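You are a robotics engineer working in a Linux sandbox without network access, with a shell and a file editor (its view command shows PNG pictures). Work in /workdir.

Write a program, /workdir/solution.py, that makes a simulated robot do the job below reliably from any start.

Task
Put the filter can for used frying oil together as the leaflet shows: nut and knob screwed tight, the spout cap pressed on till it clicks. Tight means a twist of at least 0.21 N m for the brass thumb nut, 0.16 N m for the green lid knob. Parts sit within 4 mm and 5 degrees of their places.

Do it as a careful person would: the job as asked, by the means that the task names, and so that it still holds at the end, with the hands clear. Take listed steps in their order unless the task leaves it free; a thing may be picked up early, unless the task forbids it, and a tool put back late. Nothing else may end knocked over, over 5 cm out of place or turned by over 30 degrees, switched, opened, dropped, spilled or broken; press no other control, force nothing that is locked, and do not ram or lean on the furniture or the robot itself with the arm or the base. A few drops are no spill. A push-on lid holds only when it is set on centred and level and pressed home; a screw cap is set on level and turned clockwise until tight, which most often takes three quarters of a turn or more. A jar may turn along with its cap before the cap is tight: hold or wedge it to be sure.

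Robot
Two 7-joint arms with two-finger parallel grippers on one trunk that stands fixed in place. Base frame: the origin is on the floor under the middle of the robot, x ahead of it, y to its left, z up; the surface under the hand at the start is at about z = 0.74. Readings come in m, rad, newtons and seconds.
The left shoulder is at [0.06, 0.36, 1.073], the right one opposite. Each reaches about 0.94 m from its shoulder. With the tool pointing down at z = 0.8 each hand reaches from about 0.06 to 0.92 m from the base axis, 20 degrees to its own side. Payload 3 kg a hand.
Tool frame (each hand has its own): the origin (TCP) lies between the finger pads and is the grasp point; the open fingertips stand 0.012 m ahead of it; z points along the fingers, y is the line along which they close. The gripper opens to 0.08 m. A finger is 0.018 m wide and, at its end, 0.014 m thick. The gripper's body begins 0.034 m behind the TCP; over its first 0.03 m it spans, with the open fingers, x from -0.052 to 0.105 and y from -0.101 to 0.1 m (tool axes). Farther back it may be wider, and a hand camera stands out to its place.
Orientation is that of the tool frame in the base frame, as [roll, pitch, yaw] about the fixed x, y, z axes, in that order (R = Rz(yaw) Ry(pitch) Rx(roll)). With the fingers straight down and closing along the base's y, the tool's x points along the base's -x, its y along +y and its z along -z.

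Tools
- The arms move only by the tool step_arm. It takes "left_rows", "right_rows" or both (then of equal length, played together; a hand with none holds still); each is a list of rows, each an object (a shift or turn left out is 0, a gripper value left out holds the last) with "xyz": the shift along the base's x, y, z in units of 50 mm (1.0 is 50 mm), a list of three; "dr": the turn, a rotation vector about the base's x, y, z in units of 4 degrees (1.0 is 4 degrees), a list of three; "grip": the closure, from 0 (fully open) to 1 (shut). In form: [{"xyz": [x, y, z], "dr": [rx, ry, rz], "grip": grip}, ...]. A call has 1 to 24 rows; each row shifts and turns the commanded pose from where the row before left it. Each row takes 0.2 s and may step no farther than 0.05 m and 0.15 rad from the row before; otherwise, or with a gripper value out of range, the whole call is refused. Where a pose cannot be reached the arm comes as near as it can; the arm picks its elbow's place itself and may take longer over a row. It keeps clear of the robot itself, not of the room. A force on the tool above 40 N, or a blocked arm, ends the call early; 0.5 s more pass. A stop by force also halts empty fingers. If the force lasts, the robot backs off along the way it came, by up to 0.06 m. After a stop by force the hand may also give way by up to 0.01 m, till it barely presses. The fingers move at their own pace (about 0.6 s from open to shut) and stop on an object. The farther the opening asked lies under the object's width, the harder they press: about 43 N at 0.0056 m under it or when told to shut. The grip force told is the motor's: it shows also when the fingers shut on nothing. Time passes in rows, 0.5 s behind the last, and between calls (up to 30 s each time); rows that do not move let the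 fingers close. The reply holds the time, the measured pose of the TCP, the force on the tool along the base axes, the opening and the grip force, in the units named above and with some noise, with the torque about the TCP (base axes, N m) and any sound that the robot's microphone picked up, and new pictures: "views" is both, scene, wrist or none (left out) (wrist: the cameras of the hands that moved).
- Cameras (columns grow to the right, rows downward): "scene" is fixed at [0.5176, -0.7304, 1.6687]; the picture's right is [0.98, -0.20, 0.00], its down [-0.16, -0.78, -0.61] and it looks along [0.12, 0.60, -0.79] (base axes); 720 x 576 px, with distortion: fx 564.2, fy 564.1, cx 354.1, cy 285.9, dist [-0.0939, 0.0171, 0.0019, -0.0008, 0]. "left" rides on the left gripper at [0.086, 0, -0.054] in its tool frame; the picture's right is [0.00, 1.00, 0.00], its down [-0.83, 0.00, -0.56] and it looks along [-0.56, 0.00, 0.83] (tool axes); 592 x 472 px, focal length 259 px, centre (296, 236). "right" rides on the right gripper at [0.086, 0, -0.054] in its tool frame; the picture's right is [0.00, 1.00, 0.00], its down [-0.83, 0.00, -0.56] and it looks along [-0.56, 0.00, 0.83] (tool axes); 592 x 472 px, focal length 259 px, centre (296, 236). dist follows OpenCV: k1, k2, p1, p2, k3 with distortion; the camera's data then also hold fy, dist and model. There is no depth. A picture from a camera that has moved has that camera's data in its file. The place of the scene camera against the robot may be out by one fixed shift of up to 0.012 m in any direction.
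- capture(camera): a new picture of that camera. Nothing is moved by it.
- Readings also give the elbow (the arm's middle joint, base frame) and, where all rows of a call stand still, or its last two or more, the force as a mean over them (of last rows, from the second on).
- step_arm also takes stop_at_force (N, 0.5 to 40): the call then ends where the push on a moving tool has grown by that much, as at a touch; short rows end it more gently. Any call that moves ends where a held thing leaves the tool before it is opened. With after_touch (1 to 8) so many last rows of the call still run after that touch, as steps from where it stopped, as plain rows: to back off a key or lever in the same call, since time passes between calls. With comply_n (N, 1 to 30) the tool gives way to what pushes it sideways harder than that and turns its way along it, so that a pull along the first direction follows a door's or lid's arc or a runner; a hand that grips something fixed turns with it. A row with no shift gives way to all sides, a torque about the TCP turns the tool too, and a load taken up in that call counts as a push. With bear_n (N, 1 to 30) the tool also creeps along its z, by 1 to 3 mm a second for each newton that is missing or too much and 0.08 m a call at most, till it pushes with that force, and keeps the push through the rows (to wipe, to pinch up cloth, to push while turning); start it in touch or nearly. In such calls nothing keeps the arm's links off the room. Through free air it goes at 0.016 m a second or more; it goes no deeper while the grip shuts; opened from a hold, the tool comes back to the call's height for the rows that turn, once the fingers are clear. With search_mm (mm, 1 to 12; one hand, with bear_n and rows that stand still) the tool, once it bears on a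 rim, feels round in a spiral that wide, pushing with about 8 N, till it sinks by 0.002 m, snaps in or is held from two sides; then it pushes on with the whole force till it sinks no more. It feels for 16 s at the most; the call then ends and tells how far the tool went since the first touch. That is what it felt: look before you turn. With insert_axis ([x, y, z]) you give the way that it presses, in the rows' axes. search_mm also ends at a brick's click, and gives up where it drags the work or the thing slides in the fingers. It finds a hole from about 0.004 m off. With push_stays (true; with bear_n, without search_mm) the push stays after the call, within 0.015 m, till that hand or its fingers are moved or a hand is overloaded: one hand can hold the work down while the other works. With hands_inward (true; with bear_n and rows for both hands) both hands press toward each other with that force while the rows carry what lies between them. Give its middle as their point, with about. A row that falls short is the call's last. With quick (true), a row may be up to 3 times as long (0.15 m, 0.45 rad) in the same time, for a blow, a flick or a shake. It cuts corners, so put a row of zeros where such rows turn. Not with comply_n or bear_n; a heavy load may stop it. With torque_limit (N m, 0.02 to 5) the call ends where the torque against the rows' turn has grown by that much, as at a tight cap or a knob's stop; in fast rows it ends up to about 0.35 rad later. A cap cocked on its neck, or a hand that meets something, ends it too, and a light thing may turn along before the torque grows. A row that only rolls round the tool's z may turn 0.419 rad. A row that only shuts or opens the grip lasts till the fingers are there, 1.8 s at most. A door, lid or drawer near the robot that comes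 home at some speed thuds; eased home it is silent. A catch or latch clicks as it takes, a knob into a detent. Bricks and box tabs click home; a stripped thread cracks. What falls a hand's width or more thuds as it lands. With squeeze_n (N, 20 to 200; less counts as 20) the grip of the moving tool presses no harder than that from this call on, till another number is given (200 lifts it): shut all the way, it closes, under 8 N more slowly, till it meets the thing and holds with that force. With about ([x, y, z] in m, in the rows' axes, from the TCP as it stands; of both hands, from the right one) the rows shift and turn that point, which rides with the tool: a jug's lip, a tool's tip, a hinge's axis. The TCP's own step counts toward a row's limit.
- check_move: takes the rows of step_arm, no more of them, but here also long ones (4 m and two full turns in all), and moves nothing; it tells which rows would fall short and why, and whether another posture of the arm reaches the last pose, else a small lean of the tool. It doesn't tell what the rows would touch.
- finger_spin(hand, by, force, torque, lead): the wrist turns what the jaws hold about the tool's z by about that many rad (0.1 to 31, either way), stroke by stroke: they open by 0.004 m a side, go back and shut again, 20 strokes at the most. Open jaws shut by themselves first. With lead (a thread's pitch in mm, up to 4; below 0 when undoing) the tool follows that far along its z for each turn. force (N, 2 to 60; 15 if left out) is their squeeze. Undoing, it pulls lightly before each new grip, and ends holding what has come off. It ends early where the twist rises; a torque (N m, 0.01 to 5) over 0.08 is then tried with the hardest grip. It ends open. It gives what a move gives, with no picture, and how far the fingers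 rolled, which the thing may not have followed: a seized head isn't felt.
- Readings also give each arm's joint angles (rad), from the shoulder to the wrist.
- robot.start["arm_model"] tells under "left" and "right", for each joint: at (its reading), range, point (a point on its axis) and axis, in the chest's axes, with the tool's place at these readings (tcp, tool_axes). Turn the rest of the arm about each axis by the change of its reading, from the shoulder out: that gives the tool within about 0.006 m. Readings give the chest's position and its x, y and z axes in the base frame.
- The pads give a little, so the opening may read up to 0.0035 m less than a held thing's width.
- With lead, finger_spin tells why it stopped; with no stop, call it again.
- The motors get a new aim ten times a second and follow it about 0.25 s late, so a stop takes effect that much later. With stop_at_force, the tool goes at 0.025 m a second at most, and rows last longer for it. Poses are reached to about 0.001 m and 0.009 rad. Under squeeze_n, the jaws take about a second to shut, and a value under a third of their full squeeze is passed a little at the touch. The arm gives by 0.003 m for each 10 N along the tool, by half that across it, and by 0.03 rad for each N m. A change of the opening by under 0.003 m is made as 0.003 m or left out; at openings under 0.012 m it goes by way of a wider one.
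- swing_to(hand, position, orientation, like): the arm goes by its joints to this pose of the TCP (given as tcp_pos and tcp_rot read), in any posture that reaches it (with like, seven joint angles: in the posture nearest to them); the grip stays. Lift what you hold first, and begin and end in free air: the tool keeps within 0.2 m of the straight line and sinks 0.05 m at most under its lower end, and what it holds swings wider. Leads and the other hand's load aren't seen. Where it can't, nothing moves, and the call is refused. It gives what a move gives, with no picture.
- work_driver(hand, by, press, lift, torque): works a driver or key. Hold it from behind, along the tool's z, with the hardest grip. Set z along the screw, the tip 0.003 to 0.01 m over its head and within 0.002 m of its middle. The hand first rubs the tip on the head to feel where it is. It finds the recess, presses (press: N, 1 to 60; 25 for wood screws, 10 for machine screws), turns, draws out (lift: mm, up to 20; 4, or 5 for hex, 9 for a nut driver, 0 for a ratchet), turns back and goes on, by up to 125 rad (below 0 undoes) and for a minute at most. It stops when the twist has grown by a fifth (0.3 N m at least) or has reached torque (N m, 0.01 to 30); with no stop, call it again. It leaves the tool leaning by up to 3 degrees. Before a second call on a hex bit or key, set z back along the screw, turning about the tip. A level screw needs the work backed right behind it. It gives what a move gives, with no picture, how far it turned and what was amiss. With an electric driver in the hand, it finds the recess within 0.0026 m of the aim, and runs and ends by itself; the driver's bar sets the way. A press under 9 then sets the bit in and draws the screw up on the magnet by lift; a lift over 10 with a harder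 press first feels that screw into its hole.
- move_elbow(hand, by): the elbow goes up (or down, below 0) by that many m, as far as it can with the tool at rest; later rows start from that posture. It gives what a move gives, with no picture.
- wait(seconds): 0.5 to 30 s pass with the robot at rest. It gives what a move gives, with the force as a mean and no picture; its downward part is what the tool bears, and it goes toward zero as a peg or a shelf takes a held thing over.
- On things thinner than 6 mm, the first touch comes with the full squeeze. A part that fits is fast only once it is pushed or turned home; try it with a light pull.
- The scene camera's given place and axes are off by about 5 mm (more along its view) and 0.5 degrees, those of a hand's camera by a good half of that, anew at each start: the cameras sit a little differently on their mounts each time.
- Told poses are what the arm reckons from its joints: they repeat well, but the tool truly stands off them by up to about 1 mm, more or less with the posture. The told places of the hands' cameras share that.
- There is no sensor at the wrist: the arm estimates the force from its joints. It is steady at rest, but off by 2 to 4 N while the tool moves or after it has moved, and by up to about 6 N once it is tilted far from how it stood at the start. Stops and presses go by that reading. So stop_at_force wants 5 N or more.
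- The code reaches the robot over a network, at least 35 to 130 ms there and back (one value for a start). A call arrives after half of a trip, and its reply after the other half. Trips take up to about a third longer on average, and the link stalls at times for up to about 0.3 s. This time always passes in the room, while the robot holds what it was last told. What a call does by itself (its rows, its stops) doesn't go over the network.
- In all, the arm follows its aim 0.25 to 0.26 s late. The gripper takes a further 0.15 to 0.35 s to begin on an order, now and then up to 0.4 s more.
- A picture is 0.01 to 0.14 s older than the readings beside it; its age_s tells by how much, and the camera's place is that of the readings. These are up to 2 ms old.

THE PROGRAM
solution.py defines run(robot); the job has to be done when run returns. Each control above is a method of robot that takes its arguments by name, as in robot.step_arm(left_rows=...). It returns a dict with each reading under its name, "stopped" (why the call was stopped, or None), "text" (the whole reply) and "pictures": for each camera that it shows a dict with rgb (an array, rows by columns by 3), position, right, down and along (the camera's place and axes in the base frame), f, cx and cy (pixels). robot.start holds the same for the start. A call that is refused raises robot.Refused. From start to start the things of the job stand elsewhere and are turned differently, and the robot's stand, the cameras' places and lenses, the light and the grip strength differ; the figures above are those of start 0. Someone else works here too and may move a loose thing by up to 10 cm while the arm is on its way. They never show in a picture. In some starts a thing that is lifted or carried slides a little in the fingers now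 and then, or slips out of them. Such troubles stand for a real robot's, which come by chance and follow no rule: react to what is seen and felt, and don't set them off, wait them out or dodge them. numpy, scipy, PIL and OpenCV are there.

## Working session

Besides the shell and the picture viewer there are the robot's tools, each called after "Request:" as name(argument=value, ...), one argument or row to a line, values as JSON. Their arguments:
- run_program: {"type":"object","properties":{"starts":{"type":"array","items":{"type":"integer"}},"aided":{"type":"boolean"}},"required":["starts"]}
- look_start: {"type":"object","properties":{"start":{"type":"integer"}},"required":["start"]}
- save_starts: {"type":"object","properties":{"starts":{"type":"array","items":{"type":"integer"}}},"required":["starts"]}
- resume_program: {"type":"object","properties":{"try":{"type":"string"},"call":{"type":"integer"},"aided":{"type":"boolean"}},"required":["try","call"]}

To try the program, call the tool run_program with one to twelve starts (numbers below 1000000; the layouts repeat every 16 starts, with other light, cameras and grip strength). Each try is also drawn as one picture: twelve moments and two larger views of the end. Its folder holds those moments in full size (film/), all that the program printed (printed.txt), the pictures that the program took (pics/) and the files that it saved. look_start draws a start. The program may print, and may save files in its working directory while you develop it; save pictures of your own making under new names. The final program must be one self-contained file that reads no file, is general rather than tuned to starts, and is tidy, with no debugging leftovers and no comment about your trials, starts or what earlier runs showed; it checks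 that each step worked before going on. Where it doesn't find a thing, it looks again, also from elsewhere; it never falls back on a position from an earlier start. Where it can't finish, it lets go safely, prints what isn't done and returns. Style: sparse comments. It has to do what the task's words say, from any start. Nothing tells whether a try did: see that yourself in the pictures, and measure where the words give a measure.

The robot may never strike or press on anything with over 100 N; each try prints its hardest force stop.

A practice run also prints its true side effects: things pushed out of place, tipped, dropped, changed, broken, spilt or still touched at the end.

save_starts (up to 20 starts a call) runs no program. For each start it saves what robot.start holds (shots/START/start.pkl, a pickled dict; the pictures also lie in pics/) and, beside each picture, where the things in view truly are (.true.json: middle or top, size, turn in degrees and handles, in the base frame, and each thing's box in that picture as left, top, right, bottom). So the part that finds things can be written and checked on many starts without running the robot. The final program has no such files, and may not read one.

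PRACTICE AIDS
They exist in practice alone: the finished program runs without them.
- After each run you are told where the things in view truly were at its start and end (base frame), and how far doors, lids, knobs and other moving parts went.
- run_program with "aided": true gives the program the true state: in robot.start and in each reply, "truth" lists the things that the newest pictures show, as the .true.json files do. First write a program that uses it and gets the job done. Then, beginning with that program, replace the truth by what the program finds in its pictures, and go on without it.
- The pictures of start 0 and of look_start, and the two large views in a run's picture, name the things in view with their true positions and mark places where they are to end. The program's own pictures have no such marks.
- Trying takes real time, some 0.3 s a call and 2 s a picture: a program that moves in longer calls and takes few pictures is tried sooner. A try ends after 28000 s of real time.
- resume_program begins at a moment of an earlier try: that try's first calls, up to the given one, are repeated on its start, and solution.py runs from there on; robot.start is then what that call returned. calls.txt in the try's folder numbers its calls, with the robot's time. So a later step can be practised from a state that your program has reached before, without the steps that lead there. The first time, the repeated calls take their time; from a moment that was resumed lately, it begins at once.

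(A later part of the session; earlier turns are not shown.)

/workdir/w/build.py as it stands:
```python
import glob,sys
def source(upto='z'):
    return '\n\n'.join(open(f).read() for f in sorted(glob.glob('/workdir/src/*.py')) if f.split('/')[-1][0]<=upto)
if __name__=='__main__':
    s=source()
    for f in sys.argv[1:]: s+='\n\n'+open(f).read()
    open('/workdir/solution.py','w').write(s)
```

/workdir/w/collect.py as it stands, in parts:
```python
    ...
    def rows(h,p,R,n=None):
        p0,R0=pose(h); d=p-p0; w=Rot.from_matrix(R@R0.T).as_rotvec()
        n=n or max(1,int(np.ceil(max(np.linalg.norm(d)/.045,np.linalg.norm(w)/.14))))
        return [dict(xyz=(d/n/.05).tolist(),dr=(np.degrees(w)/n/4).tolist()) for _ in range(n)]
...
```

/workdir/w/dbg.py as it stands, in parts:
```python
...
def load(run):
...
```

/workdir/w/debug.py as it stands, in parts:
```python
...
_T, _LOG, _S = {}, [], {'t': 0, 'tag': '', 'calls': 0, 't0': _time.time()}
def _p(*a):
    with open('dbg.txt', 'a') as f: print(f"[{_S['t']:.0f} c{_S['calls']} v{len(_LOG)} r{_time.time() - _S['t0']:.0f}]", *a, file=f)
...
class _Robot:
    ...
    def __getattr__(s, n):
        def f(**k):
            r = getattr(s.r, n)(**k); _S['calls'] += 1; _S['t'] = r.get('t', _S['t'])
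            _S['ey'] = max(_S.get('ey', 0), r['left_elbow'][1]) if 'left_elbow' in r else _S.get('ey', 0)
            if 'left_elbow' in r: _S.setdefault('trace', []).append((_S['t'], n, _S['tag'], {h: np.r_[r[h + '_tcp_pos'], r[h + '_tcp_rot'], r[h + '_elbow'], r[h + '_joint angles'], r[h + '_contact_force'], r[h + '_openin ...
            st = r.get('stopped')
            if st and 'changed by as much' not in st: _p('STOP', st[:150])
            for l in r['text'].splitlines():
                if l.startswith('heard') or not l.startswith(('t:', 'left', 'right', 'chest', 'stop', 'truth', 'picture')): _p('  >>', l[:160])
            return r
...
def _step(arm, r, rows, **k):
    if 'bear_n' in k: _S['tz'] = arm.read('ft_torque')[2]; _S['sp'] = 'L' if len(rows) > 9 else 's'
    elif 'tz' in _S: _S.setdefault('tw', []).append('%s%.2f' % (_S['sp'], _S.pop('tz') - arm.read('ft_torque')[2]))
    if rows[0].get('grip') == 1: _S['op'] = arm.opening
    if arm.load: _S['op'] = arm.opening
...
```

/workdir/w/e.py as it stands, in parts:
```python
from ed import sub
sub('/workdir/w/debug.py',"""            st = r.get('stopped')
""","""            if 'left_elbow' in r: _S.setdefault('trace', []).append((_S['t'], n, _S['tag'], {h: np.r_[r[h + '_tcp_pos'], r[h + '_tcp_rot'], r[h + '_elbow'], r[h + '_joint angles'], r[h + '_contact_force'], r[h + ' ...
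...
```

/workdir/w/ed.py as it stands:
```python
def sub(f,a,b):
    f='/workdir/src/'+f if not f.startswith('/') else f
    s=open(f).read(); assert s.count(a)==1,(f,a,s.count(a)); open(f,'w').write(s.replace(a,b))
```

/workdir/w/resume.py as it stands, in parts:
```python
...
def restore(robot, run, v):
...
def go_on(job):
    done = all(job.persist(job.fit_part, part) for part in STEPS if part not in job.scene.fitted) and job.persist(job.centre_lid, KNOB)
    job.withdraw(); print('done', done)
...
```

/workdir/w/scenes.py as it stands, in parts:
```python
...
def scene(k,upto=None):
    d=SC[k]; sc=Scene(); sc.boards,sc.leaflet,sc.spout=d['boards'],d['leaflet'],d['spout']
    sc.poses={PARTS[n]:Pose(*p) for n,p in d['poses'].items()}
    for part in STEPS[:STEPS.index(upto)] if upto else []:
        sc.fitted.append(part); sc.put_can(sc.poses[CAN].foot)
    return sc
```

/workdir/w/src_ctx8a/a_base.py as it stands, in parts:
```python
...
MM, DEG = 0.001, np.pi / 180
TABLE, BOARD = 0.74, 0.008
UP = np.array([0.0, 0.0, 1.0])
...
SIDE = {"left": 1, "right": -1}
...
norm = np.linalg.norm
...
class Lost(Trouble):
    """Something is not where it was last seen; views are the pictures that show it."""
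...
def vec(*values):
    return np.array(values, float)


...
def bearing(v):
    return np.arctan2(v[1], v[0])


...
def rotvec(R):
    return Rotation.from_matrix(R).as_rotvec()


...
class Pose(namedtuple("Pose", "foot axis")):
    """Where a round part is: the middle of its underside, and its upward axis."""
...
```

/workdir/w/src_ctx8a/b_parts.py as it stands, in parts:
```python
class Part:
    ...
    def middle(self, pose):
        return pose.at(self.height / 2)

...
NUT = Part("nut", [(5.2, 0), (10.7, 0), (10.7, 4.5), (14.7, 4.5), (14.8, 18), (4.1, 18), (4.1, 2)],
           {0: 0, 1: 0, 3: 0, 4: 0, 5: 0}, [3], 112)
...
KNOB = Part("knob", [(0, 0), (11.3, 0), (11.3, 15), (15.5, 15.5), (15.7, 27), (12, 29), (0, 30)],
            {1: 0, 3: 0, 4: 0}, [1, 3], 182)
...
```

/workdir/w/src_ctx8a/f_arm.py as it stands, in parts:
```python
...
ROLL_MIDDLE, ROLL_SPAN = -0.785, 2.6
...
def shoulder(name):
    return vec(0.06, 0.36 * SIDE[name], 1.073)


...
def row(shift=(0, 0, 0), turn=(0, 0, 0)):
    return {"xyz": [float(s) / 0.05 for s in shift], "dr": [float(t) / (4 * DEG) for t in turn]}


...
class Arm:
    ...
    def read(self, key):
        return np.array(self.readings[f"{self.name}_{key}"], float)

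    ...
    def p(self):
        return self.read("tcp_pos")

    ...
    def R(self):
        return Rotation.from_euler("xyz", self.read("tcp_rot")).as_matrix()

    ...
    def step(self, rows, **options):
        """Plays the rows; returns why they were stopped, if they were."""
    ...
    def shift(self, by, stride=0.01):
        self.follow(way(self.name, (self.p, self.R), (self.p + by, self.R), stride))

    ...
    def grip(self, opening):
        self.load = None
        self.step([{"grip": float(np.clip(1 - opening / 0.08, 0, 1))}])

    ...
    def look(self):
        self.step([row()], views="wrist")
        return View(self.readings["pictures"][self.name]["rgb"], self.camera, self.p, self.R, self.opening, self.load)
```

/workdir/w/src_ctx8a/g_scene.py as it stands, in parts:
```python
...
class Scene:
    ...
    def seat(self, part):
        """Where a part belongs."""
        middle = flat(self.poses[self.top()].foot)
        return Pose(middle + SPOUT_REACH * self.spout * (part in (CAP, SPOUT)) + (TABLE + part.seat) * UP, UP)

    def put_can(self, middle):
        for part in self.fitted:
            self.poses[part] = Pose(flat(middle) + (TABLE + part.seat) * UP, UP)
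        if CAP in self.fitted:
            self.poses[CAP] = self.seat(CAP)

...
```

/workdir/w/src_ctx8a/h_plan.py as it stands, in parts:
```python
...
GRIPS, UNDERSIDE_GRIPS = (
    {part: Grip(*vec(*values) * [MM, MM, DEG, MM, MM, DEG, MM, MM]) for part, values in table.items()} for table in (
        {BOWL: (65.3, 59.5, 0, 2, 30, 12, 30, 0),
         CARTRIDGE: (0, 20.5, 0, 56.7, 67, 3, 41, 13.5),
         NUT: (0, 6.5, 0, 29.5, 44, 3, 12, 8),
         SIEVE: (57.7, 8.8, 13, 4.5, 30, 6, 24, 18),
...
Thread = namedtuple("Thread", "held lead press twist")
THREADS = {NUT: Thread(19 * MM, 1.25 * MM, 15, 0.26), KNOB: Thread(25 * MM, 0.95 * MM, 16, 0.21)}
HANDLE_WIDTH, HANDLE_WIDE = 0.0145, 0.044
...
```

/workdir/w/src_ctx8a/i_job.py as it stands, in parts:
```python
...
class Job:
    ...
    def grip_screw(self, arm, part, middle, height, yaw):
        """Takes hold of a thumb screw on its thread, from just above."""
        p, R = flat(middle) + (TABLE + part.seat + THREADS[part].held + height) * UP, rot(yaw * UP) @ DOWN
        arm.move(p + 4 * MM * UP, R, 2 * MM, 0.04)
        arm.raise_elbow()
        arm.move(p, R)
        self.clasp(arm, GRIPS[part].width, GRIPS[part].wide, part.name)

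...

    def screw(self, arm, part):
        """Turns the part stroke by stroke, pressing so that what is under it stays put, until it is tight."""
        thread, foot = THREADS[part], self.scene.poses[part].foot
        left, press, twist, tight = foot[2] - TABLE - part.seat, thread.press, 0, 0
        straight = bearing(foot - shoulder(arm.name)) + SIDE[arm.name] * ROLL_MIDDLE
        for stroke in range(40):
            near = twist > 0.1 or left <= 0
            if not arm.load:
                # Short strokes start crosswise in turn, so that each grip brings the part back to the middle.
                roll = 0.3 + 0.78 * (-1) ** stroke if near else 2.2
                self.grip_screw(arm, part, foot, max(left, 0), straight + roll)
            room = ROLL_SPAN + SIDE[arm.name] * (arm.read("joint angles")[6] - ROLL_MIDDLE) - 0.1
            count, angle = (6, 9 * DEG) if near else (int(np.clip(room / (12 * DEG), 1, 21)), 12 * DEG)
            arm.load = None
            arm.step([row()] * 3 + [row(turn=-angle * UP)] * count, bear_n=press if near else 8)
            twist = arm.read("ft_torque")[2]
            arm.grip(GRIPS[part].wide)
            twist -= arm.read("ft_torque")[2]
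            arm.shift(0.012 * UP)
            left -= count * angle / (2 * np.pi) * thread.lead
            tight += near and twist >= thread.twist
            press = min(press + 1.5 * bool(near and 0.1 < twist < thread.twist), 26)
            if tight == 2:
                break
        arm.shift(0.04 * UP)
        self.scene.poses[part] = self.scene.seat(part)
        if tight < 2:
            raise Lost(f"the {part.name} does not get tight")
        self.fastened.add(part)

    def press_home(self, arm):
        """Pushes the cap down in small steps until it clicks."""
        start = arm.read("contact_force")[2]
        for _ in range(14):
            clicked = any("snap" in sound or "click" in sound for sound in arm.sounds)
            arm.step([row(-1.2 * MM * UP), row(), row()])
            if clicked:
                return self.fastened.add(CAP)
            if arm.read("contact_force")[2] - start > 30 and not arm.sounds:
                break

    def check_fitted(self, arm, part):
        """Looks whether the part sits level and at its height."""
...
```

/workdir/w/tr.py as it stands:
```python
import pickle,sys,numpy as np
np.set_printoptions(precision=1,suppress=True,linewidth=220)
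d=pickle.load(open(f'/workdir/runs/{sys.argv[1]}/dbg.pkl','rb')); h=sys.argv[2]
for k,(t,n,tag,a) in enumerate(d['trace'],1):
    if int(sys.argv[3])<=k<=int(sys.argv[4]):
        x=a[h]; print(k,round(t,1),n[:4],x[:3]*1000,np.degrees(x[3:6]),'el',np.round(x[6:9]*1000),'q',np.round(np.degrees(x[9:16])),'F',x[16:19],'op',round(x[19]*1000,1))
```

```bash
cd /workdir && python w/tr.py 032_start25 right 395 464; sed -n 296,302p runs/032_start24/calls.txt | cut -c1-300
```

```text
395 964.9 step [616.6 -41.3 871.2] [179.8   0.2 128.5] el [ 241. -211. 1300.] q [ 45.  32. -17. 107.  12.  43.  74.] F [ 3.5 -2.1  9.3] op 29.4
396 966.3 step [616.6 -41.3 871.1] [179.8   0.2 128.6] el [ 241. -211. 1300.] q [ 45.  32. -17. 107.  12.  43.  73.] F [ 3.4 -0.8  0.4] op 44.4
397 967.3 step [615.  -41.2 877.2] [179.8   0.2 128.6] el [ 238. -213. 1304.] q [ 45.  31. -17. 107.  12.  44.  74.] F [ 4.6 -1.  -0.2] op 44.4
398 972.7 step [615.  -40.7 878.2] [-179.7   -0.3  -41.9] el [ 277. -281. 1304.] q [  14.   31.   17.  107.  -13.   44. -100.] F [ 3.8 -1.6 -1.2] op 44.4
399 974.9 step [615.5 -41.1 878.3] [-179.9   -0.3   20.9] el [ 291. -307. 1297.] q [   3.   33.   29.  106.  -22.   45. -157.] F [ 3.3  0.7 -1.7] op 44.4
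400 975.7 step [615.1 -40.9 875.5] [179.8   0.1  20.8] el [ 293. -306. 1295.] q [   3.   34.   29.  106.  -22.   46. -157.] F [ 2.8  1.3 -0.8] op 44.4
401 976.5 step [615.3 -41.3 872.5] [-179.8    0.4   20.8] el [ 295. -306. 1294.] q [   3.   34.   29.  106.  -22.   46. -157.] F [ 1.9  1.5 -0.2] op 44.4
402 977.2 step [615.6 -41.2 872. ] [-179.9   -0.3   20.8] el [ 294. -307. 1295.] q [   3.   34.   29.  106.  -22.   45. -157.] F [ 1.8  0.8 -0.6] op 44.4
403 978.0 step [615.3 -41.2 872. ] [179.8   0.1  20.8] el [ 294. -306. 1294.] q [   4.   34.   29.  106.  -22.   46. -157.] F [ 2.2  0.7 -0.8] op 44.4
404 979.5 step [615.5 -41.2 872. ] [179.8   0.1  20.8] el [ 294. -306. 1294.] q [   4.   34.   29.  106.  -22.   46. -157.] F [ 2.6  0.6 -0.6] op 28.8
405 985.0 step [616.3 -40.7 870.7] [179.8   0.2 129.4] el [ 243. -214. 1301.] q [ 44.  32. -15. 107.  11.  43.  73.] F [ 3.1 -0.7  9.3] op 28.8
406 986.5 step [616.4 -40.8 870.6] [179.8   0.2 129.4] el [ 243. -214. 1301.] q [ 44.  32. -15. 107.  11.  43.  73.] F [3.  0.5 0.6] op 43.8
407 987.5 step [615.4 -42.  877.3] [179.8   0.2 128.9] el [ 240. -216. 1304.] q [ 44.  31. -15. 107.  11.  44.  74.] F [ 2.2 -0.3 -0.7] op 43.8
408 990.8 step [615.3 -41.  874.5] [-179.9    0.1 -132.6] el [ 263. -252. 1305.] q [ 27.  30.   3. 107.  -3.  43. -16.] F [ 1.1 -0.1 -2.1] op 43.8
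409 991.5 step [615.9 -40.3 871.1] [-179.8    0.  -132.5] el [ 264. -251. 1303.] q [ 27.  31.   3. 107.  -3.  43. -16.] F [ 2.9  0.2 -0.8] op 43.8
410 992.3 step [615.3 -41.1 871.1] [-179.8    0.  -132.6] el [ 264. -251. 1304.] q [ 27.  30.   3. 107.  -3.  43. -16.] F [ 3.  -0.1 -0.8] op 43.8
411 994.0 step [614.8 -40.9 871.1] [ 179.8   -0.1 -132.8] el [ 264. -252. 1304.] q [ 27.  30.   3. 107.  -2.  43. -16.] F [ 4.1 -1.  -0.7] op 29.1
412 996.4 step [616.5 -40.  870.5] [179.7   0.  174. ] el [ 254. -232. 1302.] q [ 35.  31.  -6. 107.   5.  43.  33.] F [ 0.4 -2.4 16.2] op 28.8
413 997.9 step [616.4 -40.2 870.4] [179.8   0.  173.9] el [ 254. -232. 1303.] q [ 35.  31.  -6. 107.   5.  43.  33.] F [ 2.7 -1.8 -1.8] op 43.8
414 998.9 step [614.6 -41.2 872.9] [179.8   0.  173.4] el [ 252. -234. 1305.] q [ 36.  30.  -6. 107.   5.  43.  33.] F [ 2.4 -1.1 -0.4] op 43.8
415 1003.1 step [614.7 -41.1 874.6] [179.9  -0.3 -43.5] el [ 282. -287. 1301.] q [ 11.  32.  20. 107. -16.  44. -97.] F [ 2.7 -0.9 -1.1] op 43.8
416 1003.9 step [615.6 -41.3 871.8] [179.9   0.2 -43.2] el [ 285. -288. 1299.] q [ 11.  32.  21. 106. -15.  44. -97.] F [ 2.9 -0.4  0.3] op 43.8
417 1004.6 step [615.2 -41.4 870.7] [-179.6   -0.2  -43.2] el [ 284. -288. 1300.] q [ 11.  32.  20. 107. -16.  43. -97.] F [ 3.1 -1.2  0.4] op 43.8
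418 1005.4 step [615.4 -41.2 870.7] [179.8   0.3 -43.7] el [ 285. -287. 1298.] q [ 11.  32.  20. 106. -15.  44. -97.] F [ 3.3 -1.8 -0.1] op 43.8
419 1006.2 step [615.2 -41.2 870.8] [179.9  -0.3 -43.2] el [ 284. -287. 1299.] q [ 11.  32.  20. 107. -16.  44. -97.] F [ 3.3 -1.5  0.4] op 43.8
420 1007.8 step [615.5 -41.1 871.6] [-180.    -0.3  -43.2] el [ 284. -287. 1299.] q [ 11.  32.  20. 106. -16.  44. -97.] F [ 3.4 -1.6  2.2] op 29.1
421 1010.2 step [616.5 -40.2 866.1] [-179.9    0.3  -96.8] el [ 276. -267. 1300.] q [ 20.  32.  11. 107.  -8.  42. -48.] F [ 1.2  0.4 10.4] op 29.7
422 1012.0 step [616.3 -40.4 866.1] [-179.9    0.4  -96.9] el [ 275. -267. 1300.] q [ 20.  32.  11. 107.  -8.  42. -48.] F [ 2.7  1.1 -1.1] op 43.5
423 1013.0 step [615.6 -41.2 871.7] [179.9  -0.1 -96.9] el [ 273. -267. 1302.] q [ 20.  31.  11. 107.  -8.  43. -48.] F [ 3.8  0.7 -2.3] op 43.5
424 1014.5 step [615.1 -41.2 875.2] [-179.9   -0.1 -132.9] el [ 264. -255. 1305.] q [ 25.  30.   5. 107.  -4.  43. -15.] F [ 0.6  1.7 -1.4] op 43.5
425 1015.3 step [615.4 -41.  870.7] [-179.9   -0.1 -132.7] el [ 266. -254. 1303.] q [ 25.  31.   5. 107.  -4.  43. -15.] F [0.1 1.1 0.3] op 43.5
426 1017.0 step [615.5 -40.8 870.9] [-179.9   -0.1 -132.7] el [ 266. -254. 1303.] q [ 25.  31.   5. 107.  -4.  43. -15.] F [0.3 1.  0.2] op 29.4
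427 1019.4 step [617.9 -39.3 866. ] [-180.     0.4  173.5] el [ 257. -233. 1300.] q [ 34.  31.  -5. 106.   3.  42.  34.] F [ 3.2  0.5 15.3] op 29.1
428 1021.4 step [617.8 -39.5 866. ] [-180.     0.5  173.5] el [ 257. -233. 1300.] q [ 34.  31.  -5. 106.   3.  42.  34.] F [ 3.2 -0.7  1.5] op 44.1
429 1022.3 step [615.6 -41.3 868. ] [179.9   0.  173.5] el [ 256. -235. 1302.] q [ 34.  31.  -5. 107.   4.  42.  34.] F [ 4.3 -1.  -0.2] op 44.1
430 1026.5 step [616.6 -41.1 876. ] [-180.    -0.2  -43.2] el [ 284. -290. 1300.] q [ 10.  32.  22. 106. -17.  45. -96.] F [ 3.  -1.1 -3. ] op 44.1
431 1027.3 step [614.8 -41.2 871. ] [-180.    -0.2  -43.5] el [ 285. -290. 1299.] q [ 10.  32.  22. 107. -17.  44. -96.] F [ 2.8 -0.8 -1.5] op 44.1
432 1028.0 step [614.9 -41.2 871. ] [179.9   0.3 -43.5] el [ 286. -291. 1298.] q [ 10.  32.  22. 106. -16.  44. -96.] F [ 3.1 -0.7 -1.6] op 44.1
433 1028.8 step [616.2 -40.8 871.2] [-180.    -0.2  -43. ] el [ 286. -290. 1298.] q [ 10.  33.  22. 106. -17.  44. -96.] F [ 2.2 -0.3 -1.2] op 44.1
434 1029.6 step [614.8 -41.2 871. ] [179.9   0.3 -43.5] el [ 286. -291. 1298.] q [ 10.  32.  22. 106. -16.  44. -96.] F [ 2.6 -1.  -1.5] op 44.1
435 1030.7 step [615.  -40.8 870.9] [179.8   0.3 -43.5] el [ 286. -290. 1298.] q [ 10.  33.  22. 106. -16.  45. -96.] F [ 3.1  0.3 -1.7] op 29.4
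436 1032.5 step [616.8 -43.2 870.7] [-179.9    0.3  -59.5] el [ 283. -286. 1299.] q [ 12.  32.  19. 107. -14.  44. -82.] F [ 0.1 -0.8 -1.2] op 28.8
437 1033.7 step [616.8 -43.3 870.6] [180.    0.3 -59.5] el [ 283. -286. 1299.] q [ 12.  32.  19. 107. -14.  44. -82.] F [ 1.4 -0.3 -2.4] op 43.8
438 1034.7 step [616.6 -43.3 881.7] [-179.9    0.3  -59.5] el [ 279. -287. 1304.] q [ 12.  31.  19. 107. -14.  45. -82.] F [ 1.9 -0.9 -2.6] op 43.8
439 1037.3 step [616.1 -41.5 875.2] [ 179.9   -0.1 -132.8] el [ 267. -259. 1305.] q [ 24.  30.   7. 107.  -5.  43. -14.] F [ 2.7 -1.7 -3.6] op 43.8
440 1038.1 step [615.5 -40.6 870.9] [ 179.9    0.  -132.9] el [ 268. -258. 1303.] q [ 24.  31.   7. 107.  -5.  43. -14.] F [ 3.5 -2.6 -2.1] op 43.8
441 1038.9 step [614.9 -41.5 871.1] [ 179.9    0.  -132.4] el [ 268. -259. 1304.] q [ 24.  30.   7. 107.  -5.  43. -15.] F [ 4.  -2.  -2.6] op 43.8
442 1039.7 step [616.1 -41.3 871.3] [-179.6    0.1 -132.9] el [ 268. -258. 1303.] q [ 24.  31.   6. 107.  -5.  43. -14.] F [ 3.5 -3.1 -3.1] op 43.8
443 1040.4 step [615.1 -40.5 870.5] [ 179.7    0.  -132.3] el [ 268. -259. 1303.] q [ 23.  31.   7. 107.  -5.  43. -15.] F [ 4.4 -1.9 -2.8] op 43.8
444 1042.1 step [615.1 -40.3 870.7] [ 179.7    0.  -132.3] el [ 268. -258. 1303.] q [ 24.  31.   7. 107.  -5.  43. -15.] F [ 4.2 -1.9 -2.6] op 29.4
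445 1044.5 step [618.3 -40.  866. ] [-180.     0.5  174.1] el [ 259. -236. 1300.] q [ 33.  31.  -3. 106.   2.  42.  34.] F [ 4.7 -2.4 18.7] op 28.8
446 1046.1 step [618.5 -39.9 866. ] [-180.     0.5  174.1] el [ 259. -236. 1300.] q [ 33.  31.  -3. 106.   2.  42.  34.] F [ 3.1 -0.8 -1.5] op 43.8
447 1047.0 step [614.4 -41.1 866.1] [180.    0.  173.6] el [ 258. -238. 1302.] q [ 33.  31.  -3. 107.   2.  42.  35.] F [ 3.  -0.8  0. ] op 43.8
448 1051.2 step [617.2 -41.4 874.6] [179.5   0.  -43. ] el [ 288. -293. 1297.] q [  8.  33.  23. 106. -18.  46. -96.] F [ 2.9  0.2 -1.5] op 43.8
449 1052.0 step [614.8 -40.9 871.7] [-179.9    0.1  -43.7] el [ 287. -294. 1298.] q [  8.  33.  23. 107. -18.  44. -95.] F [ 3.2 -0.1 -0.7] op 43.8
450 1052.8 step [615.7 -41.4 870.9] [-179.9    0.1  -43.2] el [ 288. -294. 1297.] q [  8.  33.  23. 106. -18.  44. -96.] F [ 3.1 -0.2 -0.6] op 43.8
451 1054.4 step [615.7 -41.3 871. ] [-179.9    0.1  -43.2] el [ 288. -294. 1297.] q [  8.  33.  23. 106. -18.  44. -96.] F [ 2.9 -0.3 -0.3] op 29.4
452 1056.8 step [616.7 -37.  870.4] [-179.3    0.2  -96.7] el [ 277. -271. 1300.] q [ 18.  32.  13. 106. -11.  43. -46.] F [ 0.6  1.7 17.9] op 28.8
453 1058.8 step [616.8 -37.4 870.4] [-179.3    0.2  -96.7] el [ 277. -271. 1301.] q [ 18.  32.  13. 107. -11.  43. -46.] F [ 4.3 -0.5 -1. ] op 43.8
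454 1059.8 step [615.2 -40.9 871.5] [-180.    -0.1  -97.2] el [ 276. -273. 1302.] q [ 17.  31.  14. 107. -10.  43. -46.] F [ 3.6 -0.1 -2. ] op 43.8
455 1061.3 step [616.2 -41.3 875.1] [-179.9    0.1 -132.9] el [ 268. -261. 1305.] q [ 23.  30.   7. 107.  -6.  43. -14.] F [ 3.6 -1.7 -2.5] op 43.8
456 1062.1 step [614.8 -41.4 870.7] [-179.9    0.1 -132.7] el [ 269. -260. 1304.] q [ 23.  30.   7. 107.  -6.  43. -14.] F [ 3.7 -1.4 -1.1] op 43.8
457 1062.9 step [614.8 -41.4 870.9] [-179.8    0.1 -132.7] el [ 268. -260. 1304.] q [ 23.  30.   7. 107.  -6.  43. -14.] F [ 3.7 -1.5 -0.9] op 43.8
458 1063.7 step [616.7 -41.2 872. ] [ 179.6    0.  -132.7] el [ 270. -261. 1303.] q [ 23.  31.   8. 106.  -5.  43. -14.] F [ 2.9 -2.1 -1.7] op 43.8
459 1064.4 step [614.4 -41.  870.7] [-179.9   -0.3 -132.3] el [ 269. -260. 1303.] q [ 23.  31.   7. 107.  -6.  43. -14.] F [ 3.5 -1.2 -0.7] op 43.8
460 1066.1 step [614.6 -41.  870.7] [-180.    -0.2 -132.4] el [ 269. -260. 1303.] q [ 23.  31.   8. 107.  -6.  43. -14.] F [ 3.9 -1.5  0.1] op 29.1
461 1068.5 step [617.1 -39.5 866.2] [-180.     0.5  174. ] el [ 260. -238. 1301.] q [ 32.  31.  -2. 107.   1.  42.  35.] F [-0.7 -2.4 19.2] op 28.8
462 1069.9 step [617.4 -39.7 866.2] [-180.     0.5  174. ] el [ 260. -238. 1301.] q [ 32.  31.  -2. 107.   1.  42.  35.] F [ 0.6 -0.2 -1.1] op 43.8
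463 1070.8 step [614.6 -41.  866.3] [-179.9   -0.1  173.6] el [ 259. -239. 1302.] q [ 32.  31.  -2. 107.   2.  43.  35.] F [ 0.4  0.1 -1. ] op 43.8
464 1072.4 step [614.2 -41.1 907.1] [-179.7   -0.2  173.5] el [ 245. -248. 1318.] q [ 32.  27.  -2. 106.   1.  47.  36.] F [ 3.  -0.4 -1.7] op 43.8
296 571.0 s step_arm
297 571.8 s step_arm
298 572.6 s step_arm
299 574.4 s step_arm
300 576.4 s step_arm
301 577.6 s step_arm
302 578.6 s step_arm
```

```bash
cd /workdir && python w/tr.py 032_start24 right 208 226 | cut -c1-150; cat > w/x.py <<'E'
def _yaws(arm):
    arm.look(); T={t['name']:t for t in arm.readings['truth']}
    n,b,c=(T.get(k,{}).get('yaw',np.nan) for k in ('brass thumb nut','filter bowl','cream oil can'))
    return f"nut {n} bowl {b} can {c} rel {(n-b)%360:.0f} z {T.get('brass thumb nut',{}).get('centre')}"
@resumed
def run(robot):
    job=restore(robot,'032_start24',28); arm=job.arms['right']; sc=job.scene; arm.load=None
    foot=vec(.6974,.0187,.852); straight=bearing(foot-shoulder('right'))-ROLL_MIDDLE
    _p(_yaws(arm))
    for k,(ang,press) in enumerate([(24,8)]*12+[(12,12)]*6+[(12,15)]*4):
        job.grip_screw(arm,NUT,foot,0.001,straight+.3+.78*(-1)**k)
        op=arm.opening
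        arm.step([row()]*3+[row(turn=-ang/4*DEG*UP)]*4,bear_n=press)
        tw=arm.read('ft_torque')[2]; z=arm.p[2]; F=arm.read('contact_force')[2]; op2=arm.opening
        arm.grip(.044); tw-=arm.read('ft_torque')[2]; arm.shift(.012*UP)
        _p(k,ang,press,f'tw {tw:.2f} z {z*1000:.1f} F {F:.1f} op {op*1000:.1f} {op2*1000:.1f}',_yaws(arm))
E
python w/build.py w/debug.py w/resume.py w/x.py
```

```text
208 435.5 step [697.2  18.3 878.8] [180.   -0.1  21.9] el [ 344. -276. 1211.] q [   8.   52.   33.   75.  -30.   61. -157.] F [-0.5  0.2 -0.9] op 44.1
209 436.3 step [697.2  19.5 873. ] [180.   -0.1  21.9] el [ 345. -275. 1208.] q [   8.   53.   33.   75.  -30.   60. -157.] F [-0.3  2.4  0.5] op 44.1
210 437.1 step [697.4  18.2 873.1] [180.   -0.1  21.4] el [ 345. -276. 1209.] q [   8.   53.   33.   76.  -30.   60. -156.] F [-0.6  2.5 -0.7] op 44.1
211 437.9 step [697.4  18.2 873.1] [-180.    -0.1   21.9] el [ 345. -276. 1209.] q [   8.   53.   33.   75.  -30.   60. -157.] F [ 0.5  1.2 -0.7] op 4
212 438.8 step [697.1  19.4 872.9] [-180.    -0.1   21.9] el [ 345. -275. 1208.] q [   8.   53.   33.   75.  -30.   60. -157.] F [-0.2  1.2 -0.5] op 4
213 440.4 step [697.2  19.3 872.9] [-179.7    0.2   21.9] el [ 345. -275. 1207.] q [   8.   53.   33.   75.  -30.   61. -157.] F [-1.2  1.7  1. ] op 2
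214 445.9 step [698.4  19.3 870.9] [179.9   0.2 129.9] el [ 297. -192. 1222.] q [ 38.  48. -10.  76.   9.  56.  76.] F [1.1 1.5 8.4] op 29.6
215 447.5 step [698.4  19.2 870.7] [179.9   0.2 129.9] el [ 297. -192. 1223.] q [ 38.  48. -10.  76.   9.  56.  76.] F [ 0.4  1.6 -0.2] op 43.7
216 448.5 step [696.9  18.9 877.3] [179.9   0.2 129.9] el [ 295. -193. 1227.] q [ 38.  47. -10.  77.   9.  57.  76.] F [ 0.4  0.4 -0.9] op 43.7
217 453.9 step [696.8  19.3 877.6] [-179.9    0.1  -41.1] el [ 333. -257. 1219.] q [ 14.  50.  23.  76. -21.  58. -98.] F [-0.5  0.  -0.2] op 43.7
218 456.1 step [696.9  19.6 878.1] [-179.8    0.1   21.8] el [ 345. -276. 1210.] q [   8.   53.   33.   75.  -30.   61. -157.] F [ 0.8  0.3 -0.2] op 4
219 456.9 step [698.   18.3 875.1] [-179.8    0.1   21.6] el [ 345. -276. 1208.] q [   8.   53.   33.   75.  -30.   61. -157.] F [0.1 0.8 1.7] op 43.7
220 458.3 move [697.5  18.7 876. ] [180.   -0.1  21.5] el [ 319. -233. 1226.] q [  23.   48.   10.   76.   -9.   57. -166.] F [-1.   2.   0.4] op 43.7
221 459.1 step [697.6  18.5 871.5] [180.   -0.1  21.5] el [ 320. -232. 1223.] q [  23.   48.   10.   76.   -9.   56. -166.] F [0.  3.2 0.9] op 43.7
222 459.9 step [697.7  18.4 871.8] [180.   -0.1  22. ] el [ 320. -233. 1224.] q [  23.   48.   10.   76.  -10.   56. -167.] F [0.8 2.  0.6] op 43.7
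223 460.7 step [696.6  19.5 872.9] [180.   -0.1  22. ] el [ 320. -233. 1224.] q [  23.   48.   11.   76.  -10.   56. -167.] F [ 0.8  1.3 -0.7] op 43.7
224 461.5 step [697.3  18.  871.8] [-179.9    0.6   21.5] el [ 321. -233. 1222.] q [  23.   48.   11.   76.   -9.   57. -166.] F [0.  1.4 1.1] op 43.7
225 462.7 step [697.2  18.  871.9] [-179.9    0.6   21.5] el [ 321. -233. 1222.] q [  23.   48.   11.   76.   -9.   57. -166.] F [0.5 0.6 0. ] op 28.9
226 468.1 step [697.9  18.4 870.3] [179.8   0.6 129.8] el [ 276. -158. 1212.] q [ 51.  52. -28.  76.  25.  58.  69.] F [-0.8  0.9  7.5] op 28.9
```

Request:
resume_program(
  try="032_start24",
  call=216,
  aided=true,
)

```text
start 24: the program ran to its end; ended at 740 s after 214 calls; force stops 0; side effects: none; picture: runs/033_start24/film.png
truly, at the start (base frame, m): cream oil can middle [0.698, 0.017, 0.795], turned -91.0 degrees; filter bowl middle [0.867, 0.077, 0.78], turned -147.0 degrees; filter cartridge middle [0.575, -0.17, 0.762], turned -2.0 degrees; mesh sieve middle [0.742, -0.22, 0.761], turned 79.0 degrees; oil can lid middle [0.712, 0.36, 0.766], turned 83.0 degrees; brass thumb nut middle [0.585, -0.283, 0.757], turned 90.0 degrees; green lid knob middle [0.472, -0.087, 0.755], turned 16.0 degrees; spout cap middle [0.522, -0.318, 0.749], turned -153.0 degrees; purple drying board middle [0.705, -0.228, 0.744], turned -90.0 degrees; green drying board middle [0.714, 0.269, 0.744], turned -90.0 degrees; filter can leaflet middle [0.976, -0.246, 0.873], turned -92.0 degrees
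truly, at the end (base frame, m): cream oil can middle [0.698, 0.017, 0.795], turned -91.0 degrees; filter bowl middle [0.698, 0.02, 0.86], turned -163.0 degrees; filter cartridge middle [0.698, 0.02, 0.838], turned -36.0 degrees; mesh sieve middle [0.742, -0.22, 0.761], turned 79.0 degrees; oil can lid middle [0.712, 0.36, 0.766], turned 83.0 degrees; brass thumb nut middle [0.698, 0.02, 0.861], turned 166.0 degrees; green lid knob middle [0.472, -0.087, 0.755], turned 16.0 degrees; spout cap middle [0.522, -0.318, 0.749], turned -153.0 degrees; purple drying board middle [0.705, -0.228, 0.744], turned -90.0 degrees; green drying board middle [0.714, 0.269, 0.744], turned -90.0 degrees; filter can leaflet middle [0.976, -0.246, 0.873], turned -92.0 degrees
```

```bash
cd /workdir && cut -c1-220 runs/033_start24/dbg.txt
```

```text
[449 c1 v1 r288] nut 71.0 bowl -107.0 can -91.0 rel 178 z [0.698, 0.019, 0.862]
[465 c11 v2 r299] 0 24 8 tw -0.04 z 871.0 F 8.3 op 29.3 29.3 nut 46.0 bowl -107.0 can -91.0 rel 153 z [0.698, 0.019, 0.862]
[478 c21 v3 r310] 1 24 8 tw 0.03 z 871.4 F 8.2 op 29.6 29.6 nut 22.0 bowl -107.0 can -91.0 rel 129 z [0.698, 0.019, 0.861]
[490 c29 v4 r321] 2 24 8 tw 0.02 z 870.9 F 4.3 op 29.3 29.3 nut -1.0 bowl -107.0 can -91.0 rel 106 z [0.699, 0.019, 0.861]
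[503 c39 v5 r332] 3 24 8 tw -0.02 z 871.3 F 6.4 op 28.9 28.9 nut -22.0 bowl -107.0 can -91.0 rel 85 z [0.698, 0.019, 0.861]
[517 c49 v6 r344] 4 24 8 tw 0.02 z 870.7 F 8.1 op 29.3 28.9 nut -51.0 bowl -107.0 can -91.0 rel 56 z [0.698, 0.019, 0.861]
[530 c59 v7 r354] 5 24 8 tw 0.03 z 871.2 F 6.6 op 29.3 28.9 nut -80.0 bowl -107.0 can -91.0 rel 27 z [0.698, 0.02, 0.861]
[544 c69 v8 r365] 6 24 8 tw 0.05 z 871.8 F 5.6 op 29.3 29.3 nut -106.0 bowl -108.0 can -91.0 rel 2 z [0.698, 0.019, 0.861]
[557 c79 v9 r374] 7 24 8 tw 0.08 z 870.8 F 7.8 op 29.3 29.3 nut -130.0 bowl -108.0 can -91.0 rel 338 z [0.699, 0.02, 0.861]
[571 c89 v10 r384] 8 24 8 tw 0.18 z 870.5 F 6.5 op 29.6 28.9 nut -141.0 bowl -112.0 can -91.0 rel 331 z [0.697, 0.02, 0.861]
[584 c99 v11 r393] 9 24 8 tw 0.09 z 870.4 F 7.1 op 29.3 29.6 nut -153.0 bowl -125.0 can -91.0 rel 332 z [0.699, 0.019, 0.861]
[598 c109 v12 r403] 10 24 8 tw 0.05 z 870.3 F 6.3 op 29.3 28.9 nut -170.0 bowl -141.0 can -91.0 rel 331 z [0.698, 0.018, 0.861]
[609 c117 v13 r411] 11 24 8 tw 0.14 z 870.5 F 6.6 op 29.3 29.6 nut 172.0 bowl -158.0 can -91.0 rel 330 z [0.698, 0.02, 0.861]
[623 c127 v14 r421] 12 12 12 tw 0.19 z 870.5 F 11.6 op 29.3 28.9 nut 171.0 bowl -159.0 can -91.0 rel 330 z [0.698, 0.019, 0.861]
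[636 c137 v15 r430] 13 12 12 tw 0.04 z 870.3 F 10.2 op 29.6 28.9 nut 171.0 bowl -159.0 can -91.0 rel 330 z [0.698, 0.019, 0.861]
[650 c147 v16 r439] 14 12 12 tw 0.19 z 870.5 F 12.7 op 29.6 28.9 nut 170.0 bowl -159.0 can -91.0 rel 329 z [0.698, 0.019, 0.861]
[663 c157 v17 r448] 15 12 12 tw 0.06 z 870.3 F 10.5 op 29.6 28.9 nut 170.0 bowl -159.0 can -91.0 rel 329 z [0.698, 0.02, 0.861]
[676 c167 v18 r456] 16 12 12 tw 0.11 z 870.5 F 11.8 op 29.6 28.9 nut 170.0 bowl -160.0 can -91.0 rel 330 z [0.698, 0.02, 0.861]
[689 c177 v19 r467] 17 12 12 tw -0.01 z 870.5 F 11.7 op 29.6 28.9 nut 170.0 bowl -160.0 can -91.0 rel 330 z [0.698, 0.02, 0.861]
[702 c187 v20 r477] 18 12 15 tw 0.09 z 870.4 F 14.8 op 29.6 28.9 nut 170.0 bowl -160.0 can -91.0 rel 330 z [0.697, 0.02, 0.861]
[713 c194 v21 r487] 19 12 15 tw -0.01 z 870.3 F 14.5 op 29.6 28.9 nut 170.0 bowl -160.0 can -91.0 rel 330 z [0.698, 0.02, 0.861]
[727 c204 v22 r498] 20 12 15 tw -0.02 z 870.3 F 15.5 op 29.6 28.9 nut 170.0 bowl -160.0 can -91.0 rel 330 z [0.698, 0.019, 0.861]
[740 c214 v23 r508] 21 12 15 tw 0.15 z 866.0 F 11.9 op 29.6 29.3 nut 166.0 bowl -163.0 can -91.0 rel 329 z [0.698, 0.02, 0.861]
[740 c214 v23 r508] END bowl [-0.   1.7 -0. ] 0 | cartridge [-0.   1.7 -0. ] 0 | nut [-0.   1.7 -0. ] 0 | sieve [  44.  -238.3 -128.5] 0 | lid [  14.   341.7 -148.5] 8 | knob [-226.  -105.3 -182. ] 0 | cap [-177.9 -441.8
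```

```bash
cd /workdir && python - <<'E'
import pickle
d=pickle.load(open('/workdir/runs/032_start24/dbg.pkl','rb'))
for k in (27,28,29): print(k,{n:(t['yaw'],t['centre']) for n,t in d['log'][k]['truth'].items() if n in('nut','bowl','can')})
E
cat > w/x.py <<'E'
def _yaws(arm):
    arm.look(); T={t['name']:t for t in arm.readings['truth']}
    n,b,c=(T.get(k,{}).get('yaw',np.nan) for k in ('brass thumb nut','filter bowl','cream oil can'))
    return f"nut {n} bowl {b} can {c} rel {(n-b)%360:.0f} z {T.get('brass thumb nut',{}).get('centre')}"
@resumed
def run(robot):
    job=restore(robot,'032_start24',28); arm=job.arms['right']; sc=job.scene; arm.load=None
    foot=vec(.6974,.0187,.852); straight=bearing(foot-shoulder('right'))-ROLL_MIDDLE
    _p(_yaws(arm))
    for k,(ang,n,press,lim) in enumerate([(240,20,8,0),(45,15,10,0),(45,15,12,.24),(45,15,12,.24),(45,15,12,0),(45,15,14,.28),(45,15,14,.28),(45,15,14,0),(45,15,15,.32),(45,15,15,0),(45,15,17,0)]):
        job.grip_screw(arm,NUT,foot,0.001,straight+(2.2 if k==0 else .3+.78*(-1)**k))
        op=arm.opening; R=arm.R
        st=arm.step([row()]*3+[row(turn=-ang/n*DEG*UP)]*n,bear_n=press,**({'torque_limit':lim} if lim else {}))
        tw=arm.read('ft_torque')[2]; z=arm.p[2]; F=arm.read('contact_force')[2]; op2=arm.opening; turned=norm(rotvec(R.T@arm.R))/DEG
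        arm.grip(.044); tw-=arm.read('ft_torque')[2]; arm.shift(.012*UP)
        _p(k,ang,press,lim,f'turned {turned:.0f} tw {tw:.2f} z {z*1000:.1f} F {F:.1f} op {op*1000:.1f} {op2*1000:.1f}',_yaws(arm),st)
E
python w/build.py w/debug.py w/resume.py w/x.py
```

```text
27 {'can': (-91.0, [0.698, 0.017, 0.795]), 'bowl': (-101.0, [0.697, 0.019, 0.86]), 'nut': (-121.0, [0.698, 0.02, 0.922])}
28 {'can': (-95.0, [0.699, 0.018, 0.795]), 'bowl': (-9.0, [0.699, 0.019, 0.86]), 'nut': (-45.0, [0.699, 0.019, 0.861])}
29 {'can': (-95.0, [0.699, 0.018, 0.795]), 'bowl': (-9.0, [0.699, 0.019, 0.86]), 'nut': (-45.0, [0.699, 0.019, 0.861])}
```

Request:
resume_program(
  try="032_start24",
  call=216,
  aided=true,
)

```text
start 24: the program ran to its end; ended at 616 s after 110 calls; force stops 0; side effects: op bowl is still touched; picture: runs/034_start24/film.png
truly, at the start (base frame, m): cream oil can middle [0.698, 0.017, 0.795], turned -91.0 degrees; filter bowl middle [0.867, 0.077, 0.78], turned -147.0 degrees; filter cartridge middle [0.575, -0.17, 0.762], turned -2.0 degrees; mesh sieve middle [0.742, -0.22, 0.761], turned 79.0 degrees; oil can lid middle [0.712, 0.36, 0.766], turned 83.0 degrees; brass thumb nut middle [0.585, -0.283, 0.757], turned 90.0 degrees; green lid knob middle [0.472, -0.087, 0.755], turned 16.0 degrees; spout cap middle [0.522, -0.318, 0.749], turned -153.0 degrees; purple drying board middle [0.705, -0.228, 0.744], turned -90.0 degrees; green drying board middle [0.714, 0.269, 0.744], turned -90.0 degrees; filter can leaflet middle [0.976, -0.246, 0.873], turned -92.0 degrees
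truly, at the end (base frame, m): cream oil can middle [0.698, 0.018, 0.795], turned -92.0 degrees; filter bowl middle [0.699, 0.019, 0.86], turned 120.0 degrees; filter cartridge middle [0.698, 0.019, 0.838], turned -113.0 degrees; mesh sieve middle [0.742, -0.22, 0.761], turned 79.0 degrees; oil can lid middle [0.712, 0.36, 0.766], turned 83.0 degrees; brass thumb nut middle [0.699, 0.019, 0.861], turned 83.0 degrees; green lid knob middle [0.472, -0.087, 0.755], turned 16.0 degrees; spout cap middle [0.522, -0.318, 0.749], turned -153.0 degrees; purple drying board middle [0.705, -0.228, 0.744], turned -90.0 degrees; green drying board middle [0.714, 0.269, 0.744], turned -90.0 degrees; filter can leaflet middle [0.976, -0.246, 0.873], turned -92.0 degrees
```

```bash
cd /workdir && cut -c1-320 runs/034_start24/dbg.txt
```

```text
[449 c1 v1 r2] nut 71.0 bowl -107.0 can -91.0 rel 178 z [0.698, 0.019, 0.862]
[458 c4 v1 r7]   elbow right [ 321.  -236.1 1225. ]
[472 c13 v2 r23] 0 240 8 0 turned 120 tw 0.15 z 870.2 F 8.0 op 28.9 28.9 nut -171.0 bowl -143.0 can -91.0 rel 332 z [0.698, 0.019, 0.861] None
[488 c23 v3 r36] 1 45 10 0 turned 44 tw 0.16 z 870.4 F 10.7 op 29.3 28.9 nut 169.0 bowl -158.0 can -91.0 rel 327 z [0.697, 0.02, 0.861] None
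[499 c30 v3 r45] STOP stopped in row 9 (right hand): the torque grew by the amount asked; the commanded pose is now the measured one
[502 c33 v4 r49] 2 45 12 0.24 turned 13 tw 0.02 z 870.3 F -1.3 op 29.3 28.9 nut 169.0 bowl -158.0 can -91.0 rel 327 z [0.698, 0.02, 0.861] stopped in row 9 (right hand): the torque grew by the amount asked; the commanded pose is now the measured one
[511 c37 v4 r58] STOP stopped in row 10 (right hand): the torque grew by the amount asked; the commanded pose is now the measured one
[514 c40 v5 r61] 3 45 12 0.24 turned 19 tw 0.01 z 870.1 F 2.2 op 29.6 28.9 nut 165.0 bowl -161.0 can -91.0 rel 326 z [0.699, 0.02, 0.861] stopped in row 10 (right hand): the torque grew by the amount asked; the commanded pose is now the measured one
[529 c50 v6 r78] 4 45 12 0 turned 45 tw 0.15 z 870.4 F 12.1 op 29.6 29.6 nut 156.0 bowl -169.0 can -91.0 rel 325 z [0.698, 0.02, 0.861] None
[538 c57 v6 r87] STOP stopped in row 6 (right hand): the torque grew by the amount asked; the commanded pose is now the measured one
[540 c60 v7 r90] 5 45 14 0.28 turned 4 tw -0.04 z 870.3 F 0.7 op 28.9 28.9 nut 150.0 bowl -174.0 can -92.0 rel 324 z [0.699, 0.02, 0.861] stopped in row 6 (right hand): the torque grew by the amount asked; the commanded pose is now the measured one
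[550 c67 v7 r100] STOP stopped in row 6 (right hand): the torque grew by the amount asked; the commanded pose is now the measured one
[553 c70 v8 r102] 6 45 14 0.28 turned 4 tw 0.14 z 867.6 F 0.4 op 28.9 28.9 nut 150.0 bowl -174.0 can -92.0 rel 324 z [0.698, 0.02, 0.861] stopped in row 6 (right hand): the torque grew by the amount asked; the commanded pose is now the measured one
[568 c80 v9 r118] 7 45 14 0 turned 45 tw -0.10 z 870.3 F 15.6 op 28.9 29.3 nut 134.0 bowl 170.0 can -92.0 rel 324 z [0.697, 0.02, 0.861] None
[581 c87 v9 r131] STOP stopped in row 12 (right hand): the torque grew by the amount asked; the commanded pose is now the measured one
[584 c90 v10 r134] 8 45 15 0.32 turned 24 tw -0.08 z 870.3 F 1.7 op 29.6 28.9 nut 131.0 bowl 167.0 can -92.0 rel 324 z [0.699, 0.019, 0.861] stopped in row 12 (right hand): the torque grew by the amount asked; the commanded pose is now the measured one
[599 c100 v11 r149] 9 45 15 0 turned 44 tw 0.25 z 870.2 F 17.0 op 29.3 29.6 nut 124.0 bowl 161.0 can -92.0 rel 323 z [0.699, 0.021, 0.861] None
[616 c110 v12 r166] 10 45 17 0 turned 45 tw 0.30 z 866.0 F 17.4 op 28.9 29.3 nut 83.0 bowl 120.0 can -92.0 rel 323 z [0.699, 0.019, 0.861] None
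[616 c110 v12 r166] END bowl [ 1.  -0.3 -0. ] 0 | cartridge [-0.  -0.3 -0. ] 0 | nut [ 1.  -0.3 -0. ] 0 | sieve [  44.  -239.3 -128.5] 0 | lid [  14.   340.7 -148.5] 8 | knob [-226.  -106.3 -182. ] 0 | cap [-179.7 -442.7  -96. ] 0 cpu 1 elbow y max 0.401
```

```bash
cd /workdir && for d in runs/031_start* runs/032_start*; do echo -n "$(basename $d) F=$(grep -o 'F [0-9.]*$' $d/dbg.txt | head -1) "; grep strokes $d/dbg.txt | sed 's/.*strokes//; s/L-*0.0[0-9] //g' | tr '\n' '|'; echo; done
```

```text
031_start16 F=F 22.1  s0.36 s0.16 s0.10 s0.20 s0.22 s0.32| L0.13 s0.25 s0.29|
031_start17 F=F 38.7  L-0.10 L0.13 s0.26 s0.26| L0.14 s0.31 s0.24|
031_start18 F=F 23.4  L0.19 s0.18 s0.27 s0.29| s0.31 s0.23|
031_start19 F=F 39.9  L0.13 s0.23 s0.26 s0.30| L0.14 s0.29 s0.18 s0.31|
031_start21 F=F 32.7  L0.11 s0.03 L0.17 s0.33 s0.35| L0.18 s0.38 s0.10 s0.12 s0.17 s0.35|
031_start23 F=F 35.5  L0.11 s0.21 s0.30 s0.34| L0.13 s0.31 s0.35|
031_start24 F= 
031_start25 F=F 25.8 
031_start26 F=F 32.8  L0.11 s0.25 s0.21 s0.14 s0.23 s0.37| s0.28 s0.20|
031_start28 F=F 23.4  s0.33 s0.20 s0.12 s0.32| L0.11 s0.17 s0.36 s0.27|
031_start29 F=F 34.3  L0.24 s0.20 s0.34 s0.39| L-0.10 L0.13 s0.30 s0.27|
031_start31 F=F 22.8  L0.29 s0.18 s0.34 s0.30| L0.15 s0.39 s0.33|
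032_start24 F=F 22.9  L0.20 s0.22 s0.01 s0.33 s0.19 s-0.06 s0.16 s0.13 s0.19 s-0.09 s0.23 s0.28| s0.25 s0.32|
032_start25 F=F 25.8  L0.16 s0.24 s0.16 s0.24 s0.03 s0.42 s0.15 s0.37| L0.20 s0.26 s0.26|
032_start28 F=F 23.5  L0.15 s0.16 s0.28 s0.24 s0.24 s0.37| L0.13 s0.32 s0.47|
032_start32 F=F 42.4  L0.18 s0.16 s0.10 s0.17 s0.28 s0.22 s0.27| s0.23 s0.27|
```

```bash
cd /workdir && python - <<'E'
import sys; sys.path.insert(0,'w')
from ed import sub
s=open('src/i_job.py').read()
a=s.index('    def screw(self, arm, part):'); b=s.index('    def press_home')
s=s[:a]+'''    def screw(self, arm, part):
        """Turns the part stroke by stroke, pressing so that what is under it stays put, until it is twice felt tight."""
        thread, foot = THREADS[part], self.scene.poses[part].foot
        left, tight, felt = foot[2] - TABLE - part.seat, 0, False
        straight = bearing(foot - shoulder(arm.name)) + SIDE[arm.name] * ROLL_MIDDLE
        for _ in range(24):
            if not arm.load:
                # The slow stroke that tries the twist again starts crosswise, which brings the part back to the middle.
                self.grip_screw(arm, part, foot, max(left, 0), straight + (0.63 if felt else 2.2))
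            room = ROLL_SPAN + SIDE[arm.name] * (arm.read("joint angles")[6] - ROLL_MIDDLE) - 0.1
            count, angle = (18, 3 * DEG) if felt else (int(np.clip(room / (12 * DEG), 1, 21)), 12 * DEG)
            press = 8 if left > 1.2 * MM else thread.press + np.clip(-left / MM - 2, 0, 8)
            arm.load = None
            stopped = arm.step([row()] * 3 + [row(turn=-angle * UP)] * count, bear_n=press, torque_limit=thread.twist)
            # A hand that has slid down onto the bowl's rim feels a twist that is not the thread's.
            felt = "torque" in (stopped or "") and arm.p[2] > TABLE + part.seat + thread.held - 3.5 * MM
            arm.grip(GRIPS[part].wide)
            arm.shift(0.012 * UP)
            left, tight = left - count * angle / (2 * np.pi) * thread.lead, tight + felt
            if tight == 2:
                break
        arm.shift(0.04 * UP)
        self.scene.poses[part] = self.scene.seat(part)
        if tight < 2:
            raise Lost(f"the {part.name} does not get tight")
        self.fastened.add(part)

'''+s[b:]
open('src/i_job.py','w').write(s)
sub('h_plan.py','15, 0.26), KNOB: Thread(25 * MM, 0.95 * MM, 16, 0.21)','15, 0.3), KNOB: Thread(25 * MM, 0.95 * MM, 15, 0.25)')
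sub('/workdir/w/debug.py','''    if 'bear_n' in k: _S['tz'] = arm.read('ft_torque')[2]; _S['sp'] = 'L' if len(rows) > 9 else 's'
    elif 'tz' in _S: _S.setdefault('tw', []).append('%s%.2f' % (_S['sp'], _S.pop('tz') - arm.read('ft_torque')[2]))
''','''    if 'bear_n' in k: _S.setdefault('tw', []).append('%s%.0f@%.1f%s' % ('L' if abs(rows[-1]['dr'][2]) > 2 else 's', k['bear_n'], arm.p[2] * 1000, '*' + r.split()[3] if r else ''))
''')
sub('/workdir/w/debug.py',"if st and 'changed by as much' not in st:","if st and 'changed by as much' not in st and 'torque grew' not in st:")
E
cat > w/x.py <<'E'
def _yaws(arm):
    arm.look(); T={t['name']:t for t in arm.readings['truth']}
    n,b,c=(T.get(k,{}).get('yaw',np.nan) for k in ('brass thumb nut','filter bowl','cream oil can'))
    return f"nut {n} bowl {b} can {c} rel {(n-b)%360:.0f} z {T.get('brass thumb nut',{}).get('centre')}"
@resumed
def run(robot):
    job=restore(robot,'032_start24',28); arm=job.arms['right']; sc=job.scene; arm.load=None
    foot=vec(.6974,.0187,.852); straight=bearing(foot-shoulder('right'))-ROLL_MIDDLE
    _p(_yaws(arm))
    # false alarms while the nut still runs free
    for k,(ang,n,press,lim,roll) in enumerate([(18,6,15,.06,.63),(18,6,15,.10,.63),(18,6,15,.10,2.2),(48,4,15,.10,2.2),(48,4,15,.15,2.2)]):
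        job.grip_screw(arm,NUT,foot,0.001,straight+roll); R=arm.R
        st=arm.step([row()]*3+[row(turn=-ang/n*DEG*UP)]*n,bear_n=press,torque_limit=lim); turned=norm(rotvec(R.T@arm.R))/DEG
        arm.grip(.044); arm.shift(.012*UP)
        _p(k,ang,press,lim,f'turned {turned:.0f}',_yaws(arm),st)
    sc.poses[NUT]=Pose(foot+.0005*UP,UP); sc.put_can(foot)
    job.screw(arm,NUT); _p(_yaws(arm)); job.check_fitted(arm,NUT)
    go_on(job)
E
python w/build.py w/debug.py w/resume.py w/x.py
```

```text
(no output)
```

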